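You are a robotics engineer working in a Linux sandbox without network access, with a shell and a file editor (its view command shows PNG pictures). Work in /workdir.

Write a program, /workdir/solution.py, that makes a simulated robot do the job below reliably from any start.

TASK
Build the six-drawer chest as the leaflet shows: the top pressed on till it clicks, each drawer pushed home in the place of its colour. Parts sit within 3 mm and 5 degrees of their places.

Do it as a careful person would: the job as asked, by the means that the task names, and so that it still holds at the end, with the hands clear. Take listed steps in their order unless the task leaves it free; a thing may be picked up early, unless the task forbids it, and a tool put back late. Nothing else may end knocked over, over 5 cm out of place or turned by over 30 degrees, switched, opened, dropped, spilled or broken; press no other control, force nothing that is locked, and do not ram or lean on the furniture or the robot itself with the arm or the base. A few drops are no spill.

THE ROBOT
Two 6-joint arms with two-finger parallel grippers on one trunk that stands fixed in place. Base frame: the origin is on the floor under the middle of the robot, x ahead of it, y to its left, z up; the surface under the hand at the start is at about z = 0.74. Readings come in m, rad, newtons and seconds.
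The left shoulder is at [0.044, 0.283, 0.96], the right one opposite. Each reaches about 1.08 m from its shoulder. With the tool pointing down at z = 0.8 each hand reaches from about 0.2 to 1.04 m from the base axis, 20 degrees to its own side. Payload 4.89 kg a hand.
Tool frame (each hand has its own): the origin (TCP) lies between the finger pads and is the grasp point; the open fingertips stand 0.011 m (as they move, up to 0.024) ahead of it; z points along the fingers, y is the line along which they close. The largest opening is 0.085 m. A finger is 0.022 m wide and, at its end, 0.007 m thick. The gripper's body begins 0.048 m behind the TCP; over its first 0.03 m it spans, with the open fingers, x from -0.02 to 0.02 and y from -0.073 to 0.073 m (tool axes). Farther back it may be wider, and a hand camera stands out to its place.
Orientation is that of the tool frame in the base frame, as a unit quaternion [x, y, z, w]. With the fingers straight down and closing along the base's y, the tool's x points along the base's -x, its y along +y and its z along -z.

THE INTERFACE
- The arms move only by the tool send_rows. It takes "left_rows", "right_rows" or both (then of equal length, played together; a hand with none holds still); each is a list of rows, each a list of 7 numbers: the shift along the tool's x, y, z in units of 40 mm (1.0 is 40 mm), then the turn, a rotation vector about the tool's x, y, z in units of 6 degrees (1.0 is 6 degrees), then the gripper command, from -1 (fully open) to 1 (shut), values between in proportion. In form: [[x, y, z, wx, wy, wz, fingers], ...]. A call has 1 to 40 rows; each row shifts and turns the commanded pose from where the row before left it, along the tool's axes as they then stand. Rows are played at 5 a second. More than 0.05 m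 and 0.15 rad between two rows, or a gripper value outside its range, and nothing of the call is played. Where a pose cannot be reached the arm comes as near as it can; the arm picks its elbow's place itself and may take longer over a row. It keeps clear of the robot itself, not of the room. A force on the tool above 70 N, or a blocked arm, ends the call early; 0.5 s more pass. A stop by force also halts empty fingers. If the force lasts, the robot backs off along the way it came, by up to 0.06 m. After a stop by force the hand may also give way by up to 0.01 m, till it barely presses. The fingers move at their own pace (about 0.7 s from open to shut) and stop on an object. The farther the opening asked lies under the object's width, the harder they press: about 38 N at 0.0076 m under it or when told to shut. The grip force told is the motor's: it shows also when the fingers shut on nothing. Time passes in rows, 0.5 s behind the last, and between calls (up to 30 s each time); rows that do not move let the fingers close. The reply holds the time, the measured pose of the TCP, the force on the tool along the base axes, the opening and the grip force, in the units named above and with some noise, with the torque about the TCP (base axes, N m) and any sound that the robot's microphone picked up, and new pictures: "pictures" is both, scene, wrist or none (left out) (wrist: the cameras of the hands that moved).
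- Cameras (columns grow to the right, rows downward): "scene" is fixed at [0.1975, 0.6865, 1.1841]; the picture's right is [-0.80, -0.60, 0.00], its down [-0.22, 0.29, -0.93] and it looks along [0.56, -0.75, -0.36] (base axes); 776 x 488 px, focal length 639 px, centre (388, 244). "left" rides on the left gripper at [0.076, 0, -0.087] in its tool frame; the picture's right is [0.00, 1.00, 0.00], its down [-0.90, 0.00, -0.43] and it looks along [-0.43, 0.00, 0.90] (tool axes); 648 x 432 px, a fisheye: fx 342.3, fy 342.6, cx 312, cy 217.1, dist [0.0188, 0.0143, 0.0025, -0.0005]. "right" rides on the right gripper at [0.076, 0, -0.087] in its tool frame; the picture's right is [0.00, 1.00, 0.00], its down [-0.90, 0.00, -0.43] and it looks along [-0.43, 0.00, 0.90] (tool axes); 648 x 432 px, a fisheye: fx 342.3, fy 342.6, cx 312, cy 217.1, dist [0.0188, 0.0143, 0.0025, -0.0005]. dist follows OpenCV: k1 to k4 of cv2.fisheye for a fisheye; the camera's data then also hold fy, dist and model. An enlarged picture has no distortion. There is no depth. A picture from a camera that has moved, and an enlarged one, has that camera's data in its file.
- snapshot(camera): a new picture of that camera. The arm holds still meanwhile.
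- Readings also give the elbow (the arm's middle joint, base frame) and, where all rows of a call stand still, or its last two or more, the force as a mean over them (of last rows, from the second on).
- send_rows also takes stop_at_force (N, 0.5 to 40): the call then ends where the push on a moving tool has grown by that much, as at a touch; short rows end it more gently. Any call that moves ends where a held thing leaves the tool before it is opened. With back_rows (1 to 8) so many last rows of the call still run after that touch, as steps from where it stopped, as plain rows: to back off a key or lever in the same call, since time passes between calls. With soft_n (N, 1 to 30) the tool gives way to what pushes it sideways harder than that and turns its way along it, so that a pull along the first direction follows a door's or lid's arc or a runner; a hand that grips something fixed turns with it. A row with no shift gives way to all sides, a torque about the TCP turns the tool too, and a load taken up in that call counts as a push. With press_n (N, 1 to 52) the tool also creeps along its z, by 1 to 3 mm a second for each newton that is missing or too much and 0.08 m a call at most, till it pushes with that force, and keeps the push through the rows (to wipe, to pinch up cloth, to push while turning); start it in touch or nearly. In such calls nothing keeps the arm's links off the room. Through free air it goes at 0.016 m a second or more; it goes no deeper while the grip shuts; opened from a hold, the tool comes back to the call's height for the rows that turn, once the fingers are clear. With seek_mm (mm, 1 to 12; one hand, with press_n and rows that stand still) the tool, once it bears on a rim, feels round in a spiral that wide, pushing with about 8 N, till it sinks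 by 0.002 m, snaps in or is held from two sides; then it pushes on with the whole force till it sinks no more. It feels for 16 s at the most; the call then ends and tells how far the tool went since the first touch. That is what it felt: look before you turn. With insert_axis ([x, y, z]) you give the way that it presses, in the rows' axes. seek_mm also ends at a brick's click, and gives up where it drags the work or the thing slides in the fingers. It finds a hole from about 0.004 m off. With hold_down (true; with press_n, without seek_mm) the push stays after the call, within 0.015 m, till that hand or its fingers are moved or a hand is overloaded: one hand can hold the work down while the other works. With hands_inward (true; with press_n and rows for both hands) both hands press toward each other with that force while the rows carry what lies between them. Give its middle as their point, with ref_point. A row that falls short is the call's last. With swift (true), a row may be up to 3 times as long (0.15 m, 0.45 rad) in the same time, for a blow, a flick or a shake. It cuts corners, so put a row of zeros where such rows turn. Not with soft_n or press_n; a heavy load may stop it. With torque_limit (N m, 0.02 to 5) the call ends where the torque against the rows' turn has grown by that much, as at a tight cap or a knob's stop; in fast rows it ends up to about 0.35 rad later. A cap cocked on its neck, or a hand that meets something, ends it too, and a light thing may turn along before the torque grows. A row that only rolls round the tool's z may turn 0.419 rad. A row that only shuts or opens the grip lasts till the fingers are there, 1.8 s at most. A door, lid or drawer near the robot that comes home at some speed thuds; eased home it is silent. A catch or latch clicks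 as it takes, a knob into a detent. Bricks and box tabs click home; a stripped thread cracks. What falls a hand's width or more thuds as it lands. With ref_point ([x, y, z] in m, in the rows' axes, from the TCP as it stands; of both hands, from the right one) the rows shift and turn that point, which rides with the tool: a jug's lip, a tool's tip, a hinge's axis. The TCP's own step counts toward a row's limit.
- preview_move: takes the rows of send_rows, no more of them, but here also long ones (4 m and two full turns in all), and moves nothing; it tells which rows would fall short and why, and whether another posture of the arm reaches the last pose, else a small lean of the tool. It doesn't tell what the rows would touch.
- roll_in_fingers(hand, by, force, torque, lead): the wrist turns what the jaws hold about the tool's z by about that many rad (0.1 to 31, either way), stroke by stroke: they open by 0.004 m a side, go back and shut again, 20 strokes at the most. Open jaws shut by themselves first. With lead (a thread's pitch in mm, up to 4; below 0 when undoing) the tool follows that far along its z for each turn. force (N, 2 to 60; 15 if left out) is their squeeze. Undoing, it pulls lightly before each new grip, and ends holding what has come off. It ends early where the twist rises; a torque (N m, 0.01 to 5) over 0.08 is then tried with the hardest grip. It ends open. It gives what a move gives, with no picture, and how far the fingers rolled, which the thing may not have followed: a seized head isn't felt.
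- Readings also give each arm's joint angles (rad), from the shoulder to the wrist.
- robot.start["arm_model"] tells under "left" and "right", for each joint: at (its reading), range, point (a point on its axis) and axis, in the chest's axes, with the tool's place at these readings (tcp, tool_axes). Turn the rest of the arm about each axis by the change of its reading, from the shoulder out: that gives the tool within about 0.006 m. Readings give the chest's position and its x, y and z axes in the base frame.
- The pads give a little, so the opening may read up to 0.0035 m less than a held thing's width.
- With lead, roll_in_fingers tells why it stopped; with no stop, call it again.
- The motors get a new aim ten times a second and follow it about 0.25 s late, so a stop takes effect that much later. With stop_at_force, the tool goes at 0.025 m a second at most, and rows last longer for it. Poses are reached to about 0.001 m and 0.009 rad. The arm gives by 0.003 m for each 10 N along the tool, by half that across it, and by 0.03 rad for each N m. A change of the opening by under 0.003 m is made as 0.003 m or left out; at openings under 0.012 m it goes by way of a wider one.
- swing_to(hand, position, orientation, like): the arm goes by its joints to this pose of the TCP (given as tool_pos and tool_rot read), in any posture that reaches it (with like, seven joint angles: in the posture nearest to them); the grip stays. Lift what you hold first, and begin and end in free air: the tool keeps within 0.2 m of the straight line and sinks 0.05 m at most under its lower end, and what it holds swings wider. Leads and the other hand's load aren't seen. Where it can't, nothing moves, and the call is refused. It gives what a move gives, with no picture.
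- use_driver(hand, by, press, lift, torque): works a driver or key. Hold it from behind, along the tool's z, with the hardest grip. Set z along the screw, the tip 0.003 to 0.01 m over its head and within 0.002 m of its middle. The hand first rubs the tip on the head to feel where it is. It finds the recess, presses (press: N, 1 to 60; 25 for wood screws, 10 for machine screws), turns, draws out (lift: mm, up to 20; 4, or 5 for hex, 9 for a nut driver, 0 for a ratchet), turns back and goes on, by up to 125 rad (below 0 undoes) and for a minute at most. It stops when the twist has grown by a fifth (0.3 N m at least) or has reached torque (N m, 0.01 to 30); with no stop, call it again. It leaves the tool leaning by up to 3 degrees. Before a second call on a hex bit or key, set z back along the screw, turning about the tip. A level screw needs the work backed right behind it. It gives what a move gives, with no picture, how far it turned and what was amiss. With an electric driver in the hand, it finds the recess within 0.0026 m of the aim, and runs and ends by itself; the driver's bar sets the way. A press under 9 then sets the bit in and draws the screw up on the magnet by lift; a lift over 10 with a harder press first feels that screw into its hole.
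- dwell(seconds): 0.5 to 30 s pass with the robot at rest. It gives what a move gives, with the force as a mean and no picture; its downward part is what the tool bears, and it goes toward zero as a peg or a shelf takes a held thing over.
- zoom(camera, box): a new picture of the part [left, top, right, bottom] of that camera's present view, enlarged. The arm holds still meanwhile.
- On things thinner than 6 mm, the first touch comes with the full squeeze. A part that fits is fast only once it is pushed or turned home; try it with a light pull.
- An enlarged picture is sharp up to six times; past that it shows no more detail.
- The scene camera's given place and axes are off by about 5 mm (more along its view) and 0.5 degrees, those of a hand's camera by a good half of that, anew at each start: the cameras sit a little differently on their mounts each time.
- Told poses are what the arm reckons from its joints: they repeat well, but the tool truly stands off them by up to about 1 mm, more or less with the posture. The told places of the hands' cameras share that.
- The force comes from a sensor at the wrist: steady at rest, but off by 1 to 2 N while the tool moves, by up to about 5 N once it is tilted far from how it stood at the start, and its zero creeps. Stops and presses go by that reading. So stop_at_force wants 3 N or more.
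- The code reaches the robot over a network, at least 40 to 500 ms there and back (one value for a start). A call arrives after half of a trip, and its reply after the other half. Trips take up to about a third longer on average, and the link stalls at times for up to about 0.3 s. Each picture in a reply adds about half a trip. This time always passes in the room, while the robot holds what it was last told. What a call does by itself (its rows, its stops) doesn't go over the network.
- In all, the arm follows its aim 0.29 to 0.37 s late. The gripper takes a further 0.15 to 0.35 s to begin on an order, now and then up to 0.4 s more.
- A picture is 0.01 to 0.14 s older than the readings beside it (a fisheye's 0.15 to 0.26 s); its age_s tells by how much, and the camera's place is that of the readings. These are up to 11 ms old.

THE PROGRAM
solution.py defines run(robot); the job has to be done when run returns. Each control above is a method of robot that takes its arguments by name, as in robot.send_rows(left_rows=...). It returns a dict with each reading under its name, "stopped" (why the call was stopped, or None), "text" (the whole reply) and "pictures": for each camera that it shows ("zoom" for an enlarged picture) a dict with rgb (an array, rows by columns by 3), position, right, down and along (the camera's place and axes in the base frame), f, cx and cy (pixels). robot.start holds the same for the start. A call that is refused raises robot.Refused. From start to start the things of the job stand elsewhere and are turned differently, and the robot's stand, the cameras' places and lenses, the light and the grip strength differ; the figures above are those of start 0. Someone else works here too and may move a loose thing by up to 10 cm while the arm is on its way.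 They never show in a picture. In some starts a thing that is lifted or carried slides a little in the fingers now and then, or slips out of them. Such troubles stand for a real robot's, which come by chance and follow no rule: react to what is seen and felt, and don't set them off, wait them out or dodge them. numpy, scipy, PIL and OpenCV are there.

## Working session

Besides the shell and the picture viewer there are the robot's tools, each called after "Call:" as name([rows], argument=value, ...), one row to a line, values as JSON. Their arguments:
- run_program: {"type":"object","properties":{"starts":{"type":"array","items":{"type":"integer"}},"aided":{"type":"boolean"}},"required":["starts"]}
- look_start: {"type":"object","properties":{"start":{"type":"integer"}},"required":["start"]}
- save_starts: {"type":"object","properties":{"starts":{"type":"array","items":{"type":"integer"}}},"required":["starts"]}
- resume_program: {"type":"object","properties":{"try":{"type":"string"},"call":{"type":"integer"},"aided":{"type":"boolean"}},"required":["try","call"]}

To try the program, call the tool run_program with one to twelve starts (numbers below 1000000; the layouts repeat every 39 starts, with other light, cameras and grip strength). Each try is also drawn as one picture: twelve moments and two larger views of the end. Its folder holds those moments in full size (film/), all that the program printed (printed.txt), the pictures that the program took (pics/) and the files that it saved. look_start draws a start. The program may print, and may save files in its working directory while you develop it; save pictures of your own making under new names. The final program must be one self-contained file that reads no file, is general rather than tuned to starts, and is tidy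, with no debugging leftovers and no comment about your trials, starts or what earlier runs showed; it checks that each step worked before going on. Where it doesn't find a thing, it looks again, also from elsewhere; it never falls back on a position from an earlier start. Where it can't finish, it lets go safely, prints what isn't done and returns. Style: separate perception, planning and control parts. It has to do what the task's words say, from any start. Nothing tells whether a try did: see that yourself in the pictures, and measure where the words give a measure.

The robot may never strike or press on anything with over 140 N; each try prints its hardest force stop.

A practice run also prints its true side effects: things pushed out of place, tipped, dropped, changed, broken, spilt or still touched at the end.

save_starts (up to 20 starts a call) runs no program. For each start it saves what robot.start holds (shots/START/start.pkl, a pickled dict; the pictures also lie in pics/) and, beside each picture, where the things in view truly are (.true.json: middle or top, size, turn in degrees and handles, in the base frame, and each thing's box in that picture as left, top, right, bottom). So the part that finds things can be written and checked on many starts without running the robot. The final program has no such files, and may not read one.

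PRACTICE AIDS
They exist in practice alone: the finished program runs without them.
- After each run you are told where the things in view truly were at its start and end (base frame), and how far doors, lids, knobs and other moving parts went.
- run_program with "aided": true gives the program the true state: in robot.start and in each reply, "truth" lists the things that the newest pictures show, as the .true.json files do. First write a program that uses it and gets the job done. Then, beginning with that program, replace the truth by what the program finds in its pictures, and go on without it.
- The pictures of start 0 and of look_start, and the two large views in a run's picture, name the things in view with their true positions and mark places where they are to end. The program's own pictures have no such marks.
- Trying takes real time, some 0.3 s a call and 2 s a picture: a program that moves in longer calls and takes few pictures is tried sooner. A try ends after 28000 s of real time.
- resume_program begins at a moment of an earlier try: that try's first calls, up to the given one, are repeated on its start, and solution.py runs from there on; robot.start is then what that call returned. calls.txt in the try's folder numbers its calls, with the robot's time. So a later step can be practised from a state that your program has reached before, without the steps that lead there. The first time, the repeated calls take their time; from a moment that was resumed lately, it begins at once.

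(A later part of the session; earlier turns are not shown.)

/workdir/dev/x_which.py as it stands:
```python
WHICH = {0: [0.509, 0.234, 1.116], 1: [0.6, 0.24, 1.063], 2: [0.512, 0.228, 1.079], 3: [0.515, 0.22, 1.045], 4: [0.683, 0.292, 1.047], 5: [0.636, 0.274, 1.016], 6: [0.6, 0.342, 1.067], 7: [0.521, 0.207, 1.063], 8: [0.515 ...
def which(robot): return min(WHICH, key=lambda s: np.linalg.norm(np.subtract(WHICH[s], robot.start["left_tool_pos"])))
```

Call:
run_program(starts=[20,21,22,23,24,25,26,27,28])

```text
start 20: the program ran to its end; ended at 1092 s after 531 calls; force stops 0; side effects: none; picture: runs/030_start20/film.png
truly, at the start (base frame, m): ribbed upright middle [0.9, 0.14, 0.811], turned -90.0 degrees; ribbed upright middle [0.9, 0.202, 0.811], turned -90.0 degrees; ribbed upright middle [0.9, 0.264, 0.811], turned -90.0 degrees; back sheet middle [0.88, 0.341, 0.811], turned 0.0 degrees; chest shelf middle [0.722, 0.102, 0.763], turned -90.0 degrees; chest shelf middle [0.722, 0.188, 0.763], turned -90.0 degrees; chest shelf middle [0.722, 0.274, 0.763], turned -90.0 degrees; chest shelf middle [0.722, 0.36, 0.763], turned -90.0 degrees; small yellow drawer middle [0.899, -0.262, 0.77], turned -90.0 degrees; small blue drawer middle [0.729, -0.17, 0.77], turned -90.0 degrees; small blue drawer middle [0.899, -0.354, 0.77], turned -90.0 degrees; small red drawer middle [0.899, -0.17, 0.77], turned -90.0 degrees; small red drawer middle [0.711, -0.407, 0.77], turned 146.0 degrees; small yellow drawer middle [0.729, -0.262, 0.77], turned -90.0 degrees; chest top middle [0.711, -0.02, 0.77], turned -90.0 degrees; chest kit board middle [0.805, -0.02, 0.758], turned -90.0 degrees
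truly, at the end (base frame, m): ribbed upright middle [0.866, -0.086, 0.821], turned -90.0 degrees; ribbed upright middle [0.866, -0.02, 0.821], turned -90.0 degrees; ribbed upright middle [0.866, 0.045, 0.821], turned -90.0 degrees; back sheet middle [0.922, -0.02, 0.821], turned -90.0 degrees; chest shelf middle [0.863, 0.012, 0.799], turned -90.0 degrees; chest shelf middle [0.864, -0.053, 0.799], turned -90.0 degrees; chest shelf middle [0.863, 0.012, 0.84], turned -90.0 degrees; chest shelf middle [0.864, -0.054, 0.84], turned -90.0 degrees; small yellow drawer middle [0.852, 0.013, 0.78], turned -90.0 degrees; small blue drawer middle [0.852, -0.053, 0.78], turned -90.0 degrees; small blue drawer middle [0.852, 0.013, 0.821], turned -90.0 degrees; small red drawer middle [0.852, 0.013, 0.862], turned -90.0 degrees; small red drawer middle [0.851, -0.053, 0.821], turned -90.0 degrees; small yellow drawer middle [0.852, -0.053, 0.862], turned -90.0 degrees; chest top middle [0.867, -0.02, 0.9], turned -90.0 degrees
the upper right shelf: the shelf slipped out of the left hand
The chest is built.

start 21: the program ran to its end; ended at 1239 s after 620 calls; force stops 0; side effects: none; picture: runs/030_start21/film.png
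truly, at the start (base frame, m): ribbed upright middle [0.9, 0.04, 0.811], turned -90.0 degrees; ribbed upright middle [0.9, 0.102, 0.811], turned -90.0 degrees; ribbed upright middle [0.9, 0.164, 0.811], turned -90.0 degrees; back sheet middle [0.88, 0.241, 0.811], turned 0.0 degrees; chest shelf middle [0.722, 0.002, 0.763], turned -90.0 degrees; chest shelf middle [0.722, 0.088, 0.763], turned -90.0 degrees; chest shelf middle [0.722, 0.174, 0.763], turned -90.0 degrees; chest shelf middle [0.722, 0.26, 0.763], turned -90.0 degrees; small yellow drawer middle [0.904, -0.36, 0.77], turned 99.0 degrees; small blue drawer middle [0.729, -0.27, 0.77], turned -90.0 degrees; small blue drawer middle [0.876, -0.542, 0.77], turned 172.0 degrees; small red drawer middle [0.899, -0.27, 0.77], turned -90.0 degrees; small red drawer middle [0.734, -0.529, 0.77], turned 69.0 degrees; small yellow drawer middle [0.715, -0.401, 0.77], turned 65.0 degrees; chest top middle [0.711, -0.12, 0.77], turned -90.0 degrees
truly, at the end (base frame, m): ribbed upright middle [0.866, -0.186, 0.821], turned -90.0 degrees; ribbed upright middle [0.866, -0.12, 0.821], turned -90.0 degrees; ribbed upright middle [0.866, -0.054, 0.821], turned -90.0 degrees; back sheet middle [0.922, -0.12, 0.821], turned -90.0 degrees; chest shelf middle [0.863, -0.087, 0.799], turned -91.0 degrees; chest shelf middle [0.864, -0.153, 0.799], turned -90.0 degrees; chest shelf middle [0.864, -0.087, 0.84], turned -90.0 degrees; chest shelf middle [0.864, -0.153, 0.84], turned -90.0 degrees; small yellow drawer middle [0.852, -0.153, 0.862], turned -90.0 degrees; small blue drawer middle [0.853, -0.153, 0.78], turned -90.0 degrees; small blue drawer middle [0.852, -0.088, 0.821], turned -91.0 degrees; small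 red drawer middle [0.852, -0.087, 0.862], turned -90.0 degrees; small red drawer middle [0.853, -0.154, 0.821], turned -90.0 degrees; small yellow drawer middle [0.852, -0.088, 0.78], turned -90.0 degrees; chest top middle [0.867, -0.12, 0.901], turned -90.0 degrees
the upper right shelf: the shelf slipped out of the left hand
the middle left drawer: the blue drawer is no longer where it was
the middle right drawer: the red drawer slipped out of the right hand
the middle right drawer: the red drawer slipped out of the right hand
the top left drawer: the red drawer slipped out of the right hand
The chest is built.

start 22: the program ran to its end; ended at 1121 s after 507 calls; force stops 0; side effects: none; picture: runs/030_start22/film.png
truly, at the start (base frame, m): ribbed upright middle [0.85, 0.09, 0.811], turned -90.0 degrees; ribbed upright middle [0.85, 0.152, 0.811], turned -90.0 degrees; ribbed upright middle [0.85, 0.214, 0.811], turned -90.0 degrees; back sheet middle [0.83, 0.291, 0.811], turned 0.0 degrees; chest shelf middle [0.672, 0.052, 0.763], turned -90.0 degrees; chest shelf middle [0.672, 0.138, 0.763], turned -90.0 degrees; chest shelf middle [0.672, 0.224, 0.763], turned -90.0 degrees; chest shelf middle [0.672, 0.31, 0.763], turned -90.0 degrees; small yellow drawer middle [0.849, -0.312, 0.77], turned -90.0 degrees; small blue drawer middle [0.679, -0.22, 0.77], turned -90.0 degrees; small blue drawer middle [0.849, -0.404, 0.77], turned -90.0 degrees; small red drawer middle [0.849, -0.22, 0.77], turned -90.0 degrees; small red drawer middle [0.773, -0.489, 0.77], turned -99.0 degrees; small yellow drawer middle [0.659, -0.339, 0.77], turned 48.0 degrees; chest top middle [0.661, -0.07, 0.77], turned -90.0 degrees
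truly, at the end (base frame, m): ribbed upright middle [0.816, -0.136, 0.821], turned -90.0 degrees; ribbed upright middle [0.816, -0.07, 0.821], turned -90.0 degrees; ribbed upright middle [0.816, -0.005, 0.821], turned -90.0 degrees; back sheet middle [0.872, -0.07, 0.821], turned -90.0 degrees; chest shelf middle [0.814, -0.037, 0.799], turned -90.0 degrees; chest shelf middle [0.814, -0.103, 0.799], turned -90.0 degrees; chest shelf middle [0.814, -0.037, 0.84], turned -90.0 degrees; chest shelf middle [0.814, -0.102, 0.84], turned -90.0 degrees; small yellow drawer middle [0.803, -0.037, 0.78], turned -90.0 degrees; small blue drawer middle [0.803, -0.103, 0.78], turned -90.0 degrees; small blue drawer middle [0.803, -0.037, 0.821], turned -90.0 degrees; small red drawer middle [0.803, -0.036, 0.862], turned -90.0 degrees; small red drawer middle [0.803, -0.104, 0.821], turned -90.0 degrees; small yellow drawer middle [0.802, -0.102, 0.862], turned -90.0 degrees; chest top middle [0.817, -0.07, 0.9], turned -90.0 degrees
The chest is built.

start 23: the program ran to its end; ended at 1230 s after 529 calls; force stops 0; side effects: none; picture: runs/030_start23/film.png
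truly, at the start (base frame, m): ribbed upright middle [0.85, 0.14, 0.811], turned -90.0 degrees; ribbed upright middle [0.85, 0.202, 0.811], turned -90.0 degrees; ribbed upright middle [0.85, 0.264, 0.811], turned -90.0 degrees; back sheet middle [0.83, 0.341, 0.811], turned 0.0 degrees; chest shelf middle [0.672, 0.102, 0.763], turned -90.0 degrees; chest shelf middle [0.672, 0.188, 0.763], turned -90.0 degrees; chest shelf middle [0.672, 0.274, 0.763], turned -90.0 degrees; chest shelf middle [0.672, 0.36, 0.763], turned -90.0 degrees; small yellow drawer middle [0.824, -0.255, 0.77], turned -92.0 degrees; small blue drawer middle [0.679, -0.17, 0.77], turned -90.0 degrees; small blue drawer middle [0.851, -0.434, 0.77], turned 12.0 degrees; small red drawer middle [0.849, -0.17, 0.77], turned -90.0 degrees; small red drawer middle [0.722, -0.435, 0.77], turned -44.0 degrees; small yellow drawer middle [0.679, -0.262, 0.77], turned -90.0 degrees; chest top middle [0.661, -0.02, 0.77], turned -90.0 degrees; chest kit board middle [0.755, -0.02, 0.758], turned -90.0 degrees
truly, at the end (base frame, m): ribbed upright middle [0.816, -0.086, 0.821], turned -90.0 degrees; ribbed upright middle [0.816, -0.02, 0.821], turned -90.0 degrees; ribbed upright middle [0.816, 0.046, 0.821], turned -90.0 degrees; back sheet middle [0.873, -0.019, 0.821], turned -90.0 degrees; chest shelf middle [0.814, 0.013, 0.799], turned -90.0 degrees; chest shelf middle [0.814, -0.054, 0.799], turned -90.0 degrees; chest shelf middle [0.814, 0.013, 0.84], turned -90.0 degrees; chest shelf middle [0.814, -0.052, 0.84], turned -90.0 degrees; small yellow drawer middle [0.803, 0.013, 0.78], turned -90.0 degrees; small blue drawer middle [0.803, -0.053, 0.78], turned -90.0 degrees; small blue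 drawer middle [0.803, 0.014, 0.821], turned -90.0 degrees; small red drawer middle [0.803, 0.013, 0.862], turned -90.0 degrees; small red drawer middle [0.803, -0.053, 0.821], turned -90.0 degrees; small yellow drawer middle [0.803, -0.052, 0.862], turned -90.0 degrees; chest top middle [0.817, -0.02, 0.9], turned -90.0 degrees
The chest is built.

start 24: the program ran to its end; ended at 1138 s after 525 calls; force stops 0; side effects: none; picture: runs/030_start24/film.png
truly, at the start (base frame, m): ribbed upright middle [0.85, 0.09, 0.811], turned -90.0 degrees; ribbed upright middle [0.85, 0.152, 0.811], turned -90.0 degrees; ribbed upright middle [0.85, 0.214, 0.811], turned -90.0 degrees; back sheet middle [0.83, 0.291, 0.811], turned 0.0 degrees; chest shelf middle [0.672, 0.052, 0.763], turned -90.0 degrees; chest shelf middle [0.672, 0.138, 0.763], turned -90.0 degrees; chest shelf middle [0.672, 0.224, 0.763], turned -90.0 degrees; chest shelf middle [0.672, 0.31, 0.763], turned -90.0 degrees; small yellow drawer middle [0.849, -0.312, 0.77], turned -90.0 degrees; small blue drawer middle [0.679, -0.22, 0.77], turned -90.0 degrees; small blue drawer middle [0.849, -0.404, 0.77], turned -90.0 degrees; small red drawer middle [0.849, -0.22, 0.77], turned -90.0 degrees; small red drawer middle [0.617, -0.48, 0.77], turned -109.0 degrees; small yellow drawer middle [0.639, -0.316, 0.77], turned 86.0 degrees; chest top middle [0.661, -0.07, 0.77], turned -90.0 degrees; chest kit board middle [0.755, -0.07, 0.758], turned -90.0 degrees
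truly, at the end (base frame, m): ribbed upright middle [0.814, -0.136, 0.821], turned -90.0 degrees; ribbed upright middle [0.815, -0.07, 0.821], turned -90.0 degrees; ribbed upright middle [0.816, -0.005, 0.821], turned -90.0 degrees; back sheet middle [0.872, -0.07, 0.821], turned -90.0 degrees; chest shelf middle [0.813, -0.037, 0.799], turned -90.0 degrees; chest shelf middle [0.813, -0.103, 0.799], turned -91.0 degrees; chest shelf middle [0.813, -0.038, 0.84], turned -90.0 degrees; chest shelf middle [0.813, -0.104, 0.84], turned -90.0 degrees; small yellow drawer middle [0.802, -0.037, 0.78], turned -90.0 degrees; small blue drawer middle [0.802, -0.103, 0.78], turned -90.0 degrees; small blue drawer middle [0.802, -0.038, 0.821], turned -90.0 degrees; small red drawer middle [0.802, -0.037, 0.862], turned -90.0 degrees; small red drawer middle [0.802, -0.103, 0.821], turned -90.0 degrees; small yellow drawer middle [0.802, -0.104, 0.862], turned -90.0 degrees; chest top middle [0.816, -0.07, 0.9], turned -90.0 degrees
The chest is built.

start 25: the program ran to its end; ended at 1123 s after 533 calls; force stops 0; side effects: none; picture: runs/030_start25/film.png
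truly, at the start (base frame, m): ribbed upright middle [0.9, 0.09, 0.811], turned -90.0 degrees; ribbed upright middle [0.9, 0.152, 0.811], turned -90.0 degrees; ribbed upright middle [0.9, 0.214, 0.811], turned -90.0 degrees; back sheet middle [0.88, 0.291, 0.811], turned 0.0 degrees; chest shelf middle [0.722, 0.052, 0.763], turned -90.0 degrees; chest shelf middle [0.722, 0.138, 0.763], turned -90.0 degrees; chest shelf middle [0.722, 0.224, 0.763], turned -90.0 degrees; chest shelf middle [0.722, 0.31, 0.763], turned -90.0 degrees; small yellow drawer middle [0.899, -0.312, 0.77], turned -90.0 degrees; small blue drawer middle [0.729, -0.22, 0.77], turned -90.0 degrees; small blue drawer middle [0.876, -0.444, 0.77], turned 3.0 degrees; small red drawer middle [0.899, -0.22, 0.77], turned -90.0 degrees; small red drawer middle [0.726, -0.477, 0.77], turned 156.0 degrees; small yellow drawer middle [0.729, -0.312, 0.77], turned -90.0 degrees; chest top middle [0.711, -0.07, 0.77], turned -90.0 degrees; chest kit board middle [0.805, -0.07, 0.758], turned -90.0 degrees
truly, at the end (base frame, m): ribbed upright middle [0.866, -0.136, 0.821], turned -90.0 degrees; ribbed upright middle [0.866, -0.07, 0.821], turned -90.0 degrees; ribbed upright middle [0.866, -0.005, 0.821], turned -90.0 degrees; back sheet middle [0.922, -0.07, 0.821], turned -90.0 degrees; chest shelf middle [0.863, -0.038, 0.799], turned -90.0 degrees; chest shelf middle [0.864, -0.103, 0.799], turned -90.0 degrees; chest shelf middle [0.863, -0.038, 0.84], turned -90.0 degrees; chest shelf middle [0.864, -0.103, 0.84], turned -90.0 degrees; small yellow drawer middle [0.852, -0.036, 0.78], turned -90.0 degrees; small blue drawer middle [0.852, -0.103, 0.78], turned -90.0 degrees; small blue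 drawer middle [0.852, -0.037, 0.821], turned -90.0 degrees; small red drawer middle [0.852, -0.037, 0.862], turned -90.0 degrees; small red drawer middle [0.852, -0.104, 0.821], turned -90.0 degrees; small yellow drawer middle [0.852, -0.103, 0.862], turned -90.0 degrees; chest top middle [0.867, -0.07, 0.9], turned -90.0 degrees
the middle right drawer: the red drawer is no longer where it was
The chest is built.

start 26: the program ran to its end; ended at 1091 s after 510 calls; force stops 0; side effects: none; picture: runs/030_start26/film.png
truly, at the start (base frame, m): ribbed upright middle [0.9, 0.14, 0.811], turned -90.0 degrees; ribbed upright middle [0.9, 0.202, 0.811], turned -90.0 degrees; ribbed upright middle [0.9, 0.264, 0.811], turned -90.0 degrees; back sheet middle [0.88, 0.341, 0.811], turned 0.0 degrees; chest shelf middle [0.722, 0.102, 0.763], turned -90.0 degrees; chest shelf middle [0.722, 0.188, 0.763], turned -90.0 degrees; chest shelf middle [0.722, 0.274, 0.763], turned -90.0 degrees; chest shelf middle [0.722, 0.36, 0.763], turned -90.0 degrees; small yellow drawer middle [0.899, -0.262, 0.77], turned -90.0 degrees; small blue drawer middle [0.729, -0.17, 0.77], turned -90.0 degrees; small blue drawer middle [0.856, -0.395, 0.77], turned 11.0 degrees; small red drawer middle [0.902, -0.187, 0.77], turned -91.0 degrees; small red drawer middle [0.673, -0.386, 0.77], turned 80.0 degrees; small yellow drawer middle [0.729, -0.262, 0.77], turned -90.0 degrees; chest top middle [0.68, -0.029, 0.77], turned -94.0 degrees; chest kit board middle [0.805, -0.02, 0.758], turned -90.0 degrees
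truly, at the end (base frame, m): ribbed upright middle [0.866, -0.086, 0.821], turned -90.0 degrees; ribbed upright middle [0.866, -0.02, 0.821], turned -90.0 degrees; ribbed upright middle [0.865, 0.045, 0.821], turned -90.0 degrees; back sheet middle [0.922, -0.02, 0.821], turned -90.0 degrees; chest shelf middle [0.862, 0.013, 0.799], turned -90.0 degrees; chest shelf middle [0.863, -0.053, 0.799], turned -90.0 degrees; chest shelf middle [0.863, 0.013, 0.84], turned -90.0 degrees; chest shelf middle [0.863, -0.054, 0.84], turned -90.0 degrees; small yellow drawer middle [0.852, -0.053, 0.862], turned -90.0 degrees; small blue drawer middle [0.852, -0.053, 0.78], turned -90.0 degrees; small blue drawer middle [0.852, 0.012, 0.821], turned -90.0 degrees; small red drawer middle [0.852, -0.053, 0.821], turned -90.0 degrees; small red drawer middle [0.852, 0.013, 0.862], turned -90.0 degrees; small yellow drawer middle [0.852, 0.013, 0.78], turned -90.0 degrees; chest top middle [0.867, -0.02, 0.9], turned -90.0 degrees
The chest is built.

start 27: the program ran to its end; ended at 1213 s after 566 calls; force stops 0; side effects: none; picture: runs/030_start27/film.png
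truly, at the start (base frame, m): ribbed upright middle [0.9, -0.01, 0.811], turned -90.0 degrees; ribbed upright middle [0.9, 0.052, 0.811], turned -90.0 degrees; ribbed upright middle [0.9, 0.114, 0.811], turned -90.0 degrees; back sheet middle [0.88, 0.191, 0.811], turned 0.0 degrees; chest shelf middle [0.722, -0.048, 0.763], turned -90.0 degrees; chest shelf middle [0.722, 0.038, 0.763], turned -90.0 degrees; chest shelf middle [0.722, 0.124, 0.763], turned -90.0 degrees; chest shelf middle [0.722, 0.21, 0.763], turned -90.0 degrees; small yellow drawer middle [0.899, -0.412, 0.77], turned -90.0 degrees; small blue drawer middle [0.729, -0.32, 0.77], turned -90.0 degrees; small blue drawer middle [0.836, -0.5, 0.77], turned 93.0 degrees; small red drawer middle [0.899, -0.32, 0.77], turned -90.0 degrees; small red drawer middle [0.837, -0.594, 0.77], turned 89.0 degrees; small yellow drawer middle [0.641, -0.501, 0.77], turned -172.0 degrees; chest top middle [0.711, -0.17, 0.77], turned -90.0 degrees; chest kit board middle [0.805, -0.17, 0.758], turned -90.0 degrees
truly, at the end (base frame, m): ribbed upright middle [0.866, -0.236, 0.821], turned -90.0 degrees; ribbed upright middle [0.866, -0.17, 0.821], turned -90.0 degrees; ribbed upright middle [0.866, -0.105, 0.821], turned -90.0 degrees; back sheet middle [0.923, -0.17, 0.821], turned -90.0 degrees; chest shelf middle [0.864, -0.138, 0.799], turned -90.0 degrees; chest shelf middle [0.864, -0.203, 0.799], turned -90.0 degrees; chest shelf middle [0.864, -0.137, 0.84], turned -90.0 degrees; chest shelf middle [0.864, -0.204, 0.84], turned -90.0 degrees; small yellow drawer middle [0.853, -0.138, 0.78], turned -90.0 degrees; small blue drawer middle [0.852, -0.203, 0.78], turned -90.0 degrees; small blue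 drawer middle [0.852, -0.138, 0.821], turned -90.0 degrees; small red drawer middle [0.852, -0.137, 0.862], turned -90.0 degrees; small red drawer middle [0.853, -0.203, 0.821], turned -90.0 degrees; small yellow drawer middle [0.853, -0.203, 0.862], turned -90.0 degrees; chest top middle [0.867, -0.17, 0.9], turned -90.0 degrees
the middle right drawer: the red drawer slipped out of the right hand
the top left drawer: the red drawer slipped out of the right hand
The chest is built.

start 28: the program ran to its end; ended at 1172 s after 539 calls; force stops 0; side effects: none; picture: runs/030_start28/film.png
truly, at the start (base frame, m): ribbed upright middle [0.85, 0.04, 0.811], turned -90.0 degrees; ribbed upright middle [0.85, 0.102, 0.811], turned -90.0 degrees; ribbed upright middle [0.85, 0.164, 0.811], turned -90.0 degrees; back sheet middle [0.83, 0.241, 0.811], turned 0.0 degrees; chest shelf middle [0.672, 0.002, 0.763], turned -90.0 degrees; chest shelf middle [0.672, 0.088, 0.763], turned -90.0 degrees; chest shelf middle [0.672, 0.174, 0.763], turned -90.0 degrees; chest shelf middle [0.672, 0.26, 0.763], turned -90.0 degrees; small yellow drawer middle [0.849, -0.362, 0.77], turned -90.0 degrees; small blue drawer middle [0.679, -0.27, 0.77], turned -90.0 degrees; small blue drawer middle [0.859, -0.526, 0.77], turned -179.0 degrees; small red drawer middle [0.849, -0.27, 0.77], turned -90.0 degrees; small red drawer middle [0.693, -0.483, 0.77], turned 114.0 degrees; small yellow drawer middle [0.679, -0.362, 0.77], turned -90.0 degrees; chest top middle [0.661, -0.12, 0.77], turned -90.0 degrees
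truly, at the end (base frame, m): ribbed upright middle [0.816, -0.186, 0.821], turned -90.0 degrees; ribbed upright middle [0.816, -0.12, 0.821], turned -90.0 degrees; ribbed upright middle [0.816, -0.055, 0.821], turned -90.0 degrees; back sheet middle [0.872, -0.12, 0.821], turned -90.0 degrees; chest shelf middle [0.813, -0.087, 0.799], turned -90.0 degrees; chest shelf middle [0.813, -0.153, 0.799], turned -90.0 degrees; chest shelf middle [0.813, -0.087, 0.84], turned -90.0 degrees; chest shelf middle [0.813, -0.154, 0.84], turned -90.0 degrees; small yellow drawer middle [0.802, -0.087, 0.78], turned -90.0 degrees; small blue drawer middle [0.802, -0.153, 0.78], turned -90.0 degrees; small blue drawer middle [0.802, -0.088, 0.821], turned -90.0 degrees; small red drawer middle [0.802, -0.086, 0.862], turned -90.0 degrees; small red drawer middle [0.802, -0.153, 0.821], turned -90.0 degrees; small yellow drawer middle [0.802, -0.152, 0.862], turned -90.0 degrees; chest top middle [0.817, -0.12, 0.9], turned -90.0 degrees
The chest is built.
```

View /workdir/runs/030_start24/film.png

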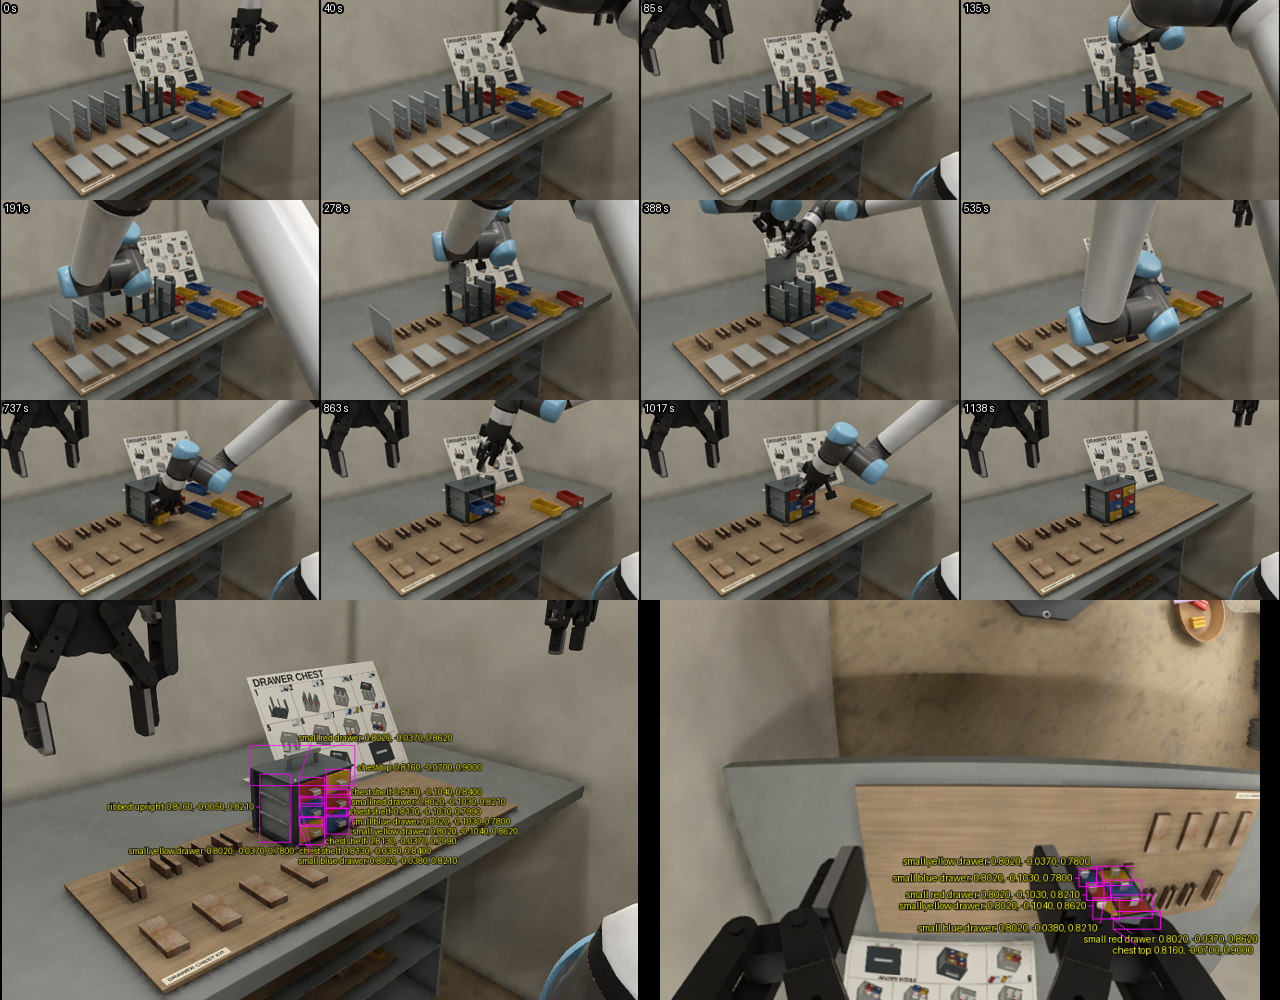

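```bash
cd /workdir; ls runs/030_start24/film; ls shots | head -30; cat shots/0/pics/000_scene.true.json 2>/dev/null | head -c 2500
```

```text
00_0s.png
01_40s.png
02_85s.png
03_135s.png
04_191s.png
05_278s.png
06_388s.png
07_535s.png
08_737s.png
09_863s.png
10_1017s.png
11_1138s.png
0
1
10
11
12
13
14
15
16
17
18
19
2
3
4
5
6
7
8
9
{"time_s": 0.0, "things": [{"name": "ribbed upright", "centre": [0.85, 0.09, 0.811], "size": [0.019, 0.1, 0.118], "yaw": -90.0, "tilt": 0, "foot_top_z": [0.752, 0.87], "box": [248, 228, 301, 317]}, {"name": "ribbed upright", "centre": [0.85, 0.152, 0.811], "size": [0.019, 0.1, 0.118], "yaw": -90.0, "tilt": 0, "foot_top_z": [0.752, 0.87], "box": [215, 240, 270, 333]}, {"name": "ribbed upright", "centre": [0.85, 0.214, 0.811], "size": [0.019, 0.1, 0.118], "yaw": -90.0, "tilt": 0, "foot_top_z": [0.752, 0.87], "box": [178, 253, 236, 351]}, {"name": "back sheet", "centre": [0.83, 0.291, 0.811], "size": [0.151, 0.003, 0.118], "yaw": 0.0, "tilt": 1, "foot_top_z": [0.752, 0.87], "box": [123, 269, 213, 388]}, {"name": "chest shelf", "centre": [0.672, 0.052, 0.763], "size": [0.055, 0.114, 0.008], "yaw": -90.0, "tilt": 0, "foot_top_z": [0.759, 0.767], "box": [343, 305, 430, 347]}, {"name": "chest shelf", "centre": [0.672, 0.138, 0.763], "size": [0.055, 0.114, 0.008], "yaw": -90.0, "tilt": 0, "foot_top_z": [0.759, 0.767], "box": [300, 328, 393, 376]}, {"name": "chest shelf", "centre": [0.672, 0.224, 0.763], "size": [0.055, 0.114, 0.008], "yaw": -90.0, "tilt": 0, "foot_top_z": [0.759, 0.767], "box": [251, 353, 351, 409]}, {"name": "chest shelf", "centre": [0.672, 0.31, 0.763], "size": [0.055, 0.114, 0.008], "yaw": -90.0, "tilt": 0, "foot_top_z": [0.759, 0.767], "box": [193, 383, 300, 449]}, {"name": "small yellow drawer", "centre": [0.849, -0.312, 0.77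], "size": [0.06, 0.131, 0.036], "yaw": -90.0, "tilt": 0, "foot_top_z": [0.752, 0.788], "box": [391, 213, 454, 245]}, {"name": "small blue drawer", "centre": [0.679, -0.22, 0.77], "size": [0.06, 0.131, 0.036], "yaw": -90.0, "tilt": 0, "foot_top_z": [0.752, 0.788], "box": [436, 242, 512, 283]}, {"name": "small blue drawer", "centre": [0.644, -0.493, 0.77], "size": [0.06, 0.131, 0.036], "yaw": -84.0, "tilt": 0, "foot_top_z": [0.752, 0.788], "box": [522, 210, 591, 241]}, {"name": "small red drawer", "centre": [0.849, -0.22, 0.77], "size": [0.06, 0.131, 0.036], "yaw": -90.0, "tilt": 0, "foot_top_z": [0.752, 0.788], "box": [366, 224, 428, 258]}, {"name": "small red drawer", "centre": [0.679, -0.404, 0.77], "size": [0.06, 0.131, 0.036], "yaw": -90.0, "tilt": 0, "foot_top_z": [0.752, 0.788], "box": [486, 217, 556, 251]}, {"name": "small yellow drawer", "centre": [0.679, -0.312, 0.77], "size": [0.06, 0.131, 0.036], "yaw": -90.0, "tilt": 0, "foot_top_z": [0.752, 0.788], "box": [463, 229, 535, 266]}, {"name": "chest top", "centre":
```

```bash
cd /workdir && cat dev/mk_inject.sh; cat dev/x_inject_body.py; cat dev/build.py; ls runs | sed 's/_start.*//' | uniq -c | tail -14
```

```text
# mk_inject.sh SEED "PLANS-dict" [build args]
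cd /workdir; (cat dev/x_which.py; echo "SEED = $1; PLANS = $2"; cat dev/x_inject_body.py) > /tmp/x_inject.py; shift; shift; python3 dev/build.py extra=/tmp/x_inject.py "$@"
INJ = dict(rows=None, count={}, plan={}, rng=None)
_grasp, _play0, _run0 = Arm.grasp, Arm._play, run
def grasp(self, part, grip):
    ok = _grasp(self, part, grip); name = part.shape.name
    if ok:
        n = INJ["count"][name] = INJ["count"].get(name, 0) + 1
        INJ["rows"] = int(INJ["rng"].integers(*ROWS[name])) if n in INJ["plan"].get(name, ()) else None
    return ok
def _play(self, poses, **options):
    if self.held and INJ["rows"] is not None and not options:
        k = INJ["rows"]
        if k < min(len(poses), 36):
            INJ["rows"] = None; tools = [self.aim, *poses, poses[-1], poses[-1], poses[-1]][:k + 5]
            steps = np.array([np.concatenate(offset(*p)) for p in zip(tools, tools[1:])]) / (40, 40, 40, 6, 6, 6)
            opened = float(np.clip(1 - 2 * (self.grip.width + 12) / FULL_OPENING, -1, 1))
            part, self.held = self.held, None
            self._send([[*s, 1.0 if i < k - 1 else opened] for i, s in enumerate(steps.tolist())], tools[-1]); self.command = opened
            part.pose = self.tool @ self.in_hand
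            debug_print("DROPPED", part.name, k, len(poses), describe(part.pose))
            self.set_opening(0)
            last, part.pose = part.pose, self.taken_from
            raise Lost(part.name, self.hand, last)
        INJ["rows"] = max(k - len(poses), 1)
    return _play0(self, poses, **options)
Arm.grasp, Arm._play = grasp, _play
ROWS = {"upright": (8, 22), "back sheet": (9, 34), "top": (8, 21), "shelf": (8, 17), "drawer": (8, 24)}
def run(robot):
    s = which(robot) if not STATE else -1
    INJ["rng"] = np.random.default_rng(SEED + s); INJ["plan"] = PLANS.get(s, {}); debug_print("PLAN", s, INJ["plan"])
    _run0(robot)
"""build.py [final] [state=PATH] [extra=FILE]: assembles solution.py from src/"""
import sys, glob, base64, re
args = dict(a.split('=') if '=' in a else (a, 1) for a in sys.argv[1:])
text = '\n\n'.join(open(f).read().rstrip('\n') + '\n' for f in sorted(glob.glob('/workdir/src/p[0-9]_*.py')))
if 'final' in args:
    text = ''.join(l for l in text.splitlines(True) if not l.rstrip().endswith('# DBG'))
else:
    text += '\n\n' + open('/workdir/src/dbg.py').read()
    if 'state' in args:
        text += '\nSTATE = _pickle.loads(_b64.b64decode(%r))\n' % base64.b64encode(open(args['state'], 'rb').read())
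    if 'v' in args: text += '\nVERBOSE[0] = True\n'
    if 'stop' in args: text += '\nSTOP_AT_TROUBLE = True\n'
    if 'extra' in args: text += '\n' + open(args['extra']).read()
compile(text, 'solution.py', 'exec')
open('/workdir/solution.py', 'w').write(text); print(len(text.splitlines()), 'lines')
     10 017
      9 018
      2 019
      1 020
      1 021
      1 022
      1 023
     12 024
      9 025
      6 026
      4 027
     10 028
     10 029
      9 030
```

```bash
cd /workdir && cat >> dev/x_inject_body.py <<'EOF'
_leaflet_steps = leaflet_steps
def leaflet_steps(colours):
    return _leaflet_steps(colours)[:globals().get("UNTIL", 15)]
EOF
cat dev/x_which.py | cut -c1-200 | head -20
sh dev/mk_inject.sh 7100 '{s: {"upright": [1 + s % 3], "back sheet": [1 + s % 2], "top": [1]} for s in range(20)}; UNTIL = 5' && tail -5 solution.py
```

```text
WHICH = {0: [0.509, 0.234, 1.116], 1: [0.6, 0.24, 1.063], 2: [0.512, 0.228, 1.079], 3: [0.515, 0.22, 1.045], 4: [0.683, 0.292, 1.047], 5: [0.636, 0.274, 1.016], 6: [0.6, 0.342, 1.067], 7: [0.521, 0.20
def which(robot): return min(WHICH, key=lambda s: np.linalg.norm(np.subtract(WHICH[s], robot.start["left_tool_pos"])))
2521 lines
    INJ["rng"] = np.random.default_rng(SEED + s); INJ["plan"] = PLANS.get(s, {}); debug_print("PLAN", s, INJ["plan"])
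    _run0(robot)
_leaflet_steps = leaflet_steps
def leaflet_steps(colours):
    return _leaflet_steps(colours)[:globals().get("UNTIL", 15)]
```

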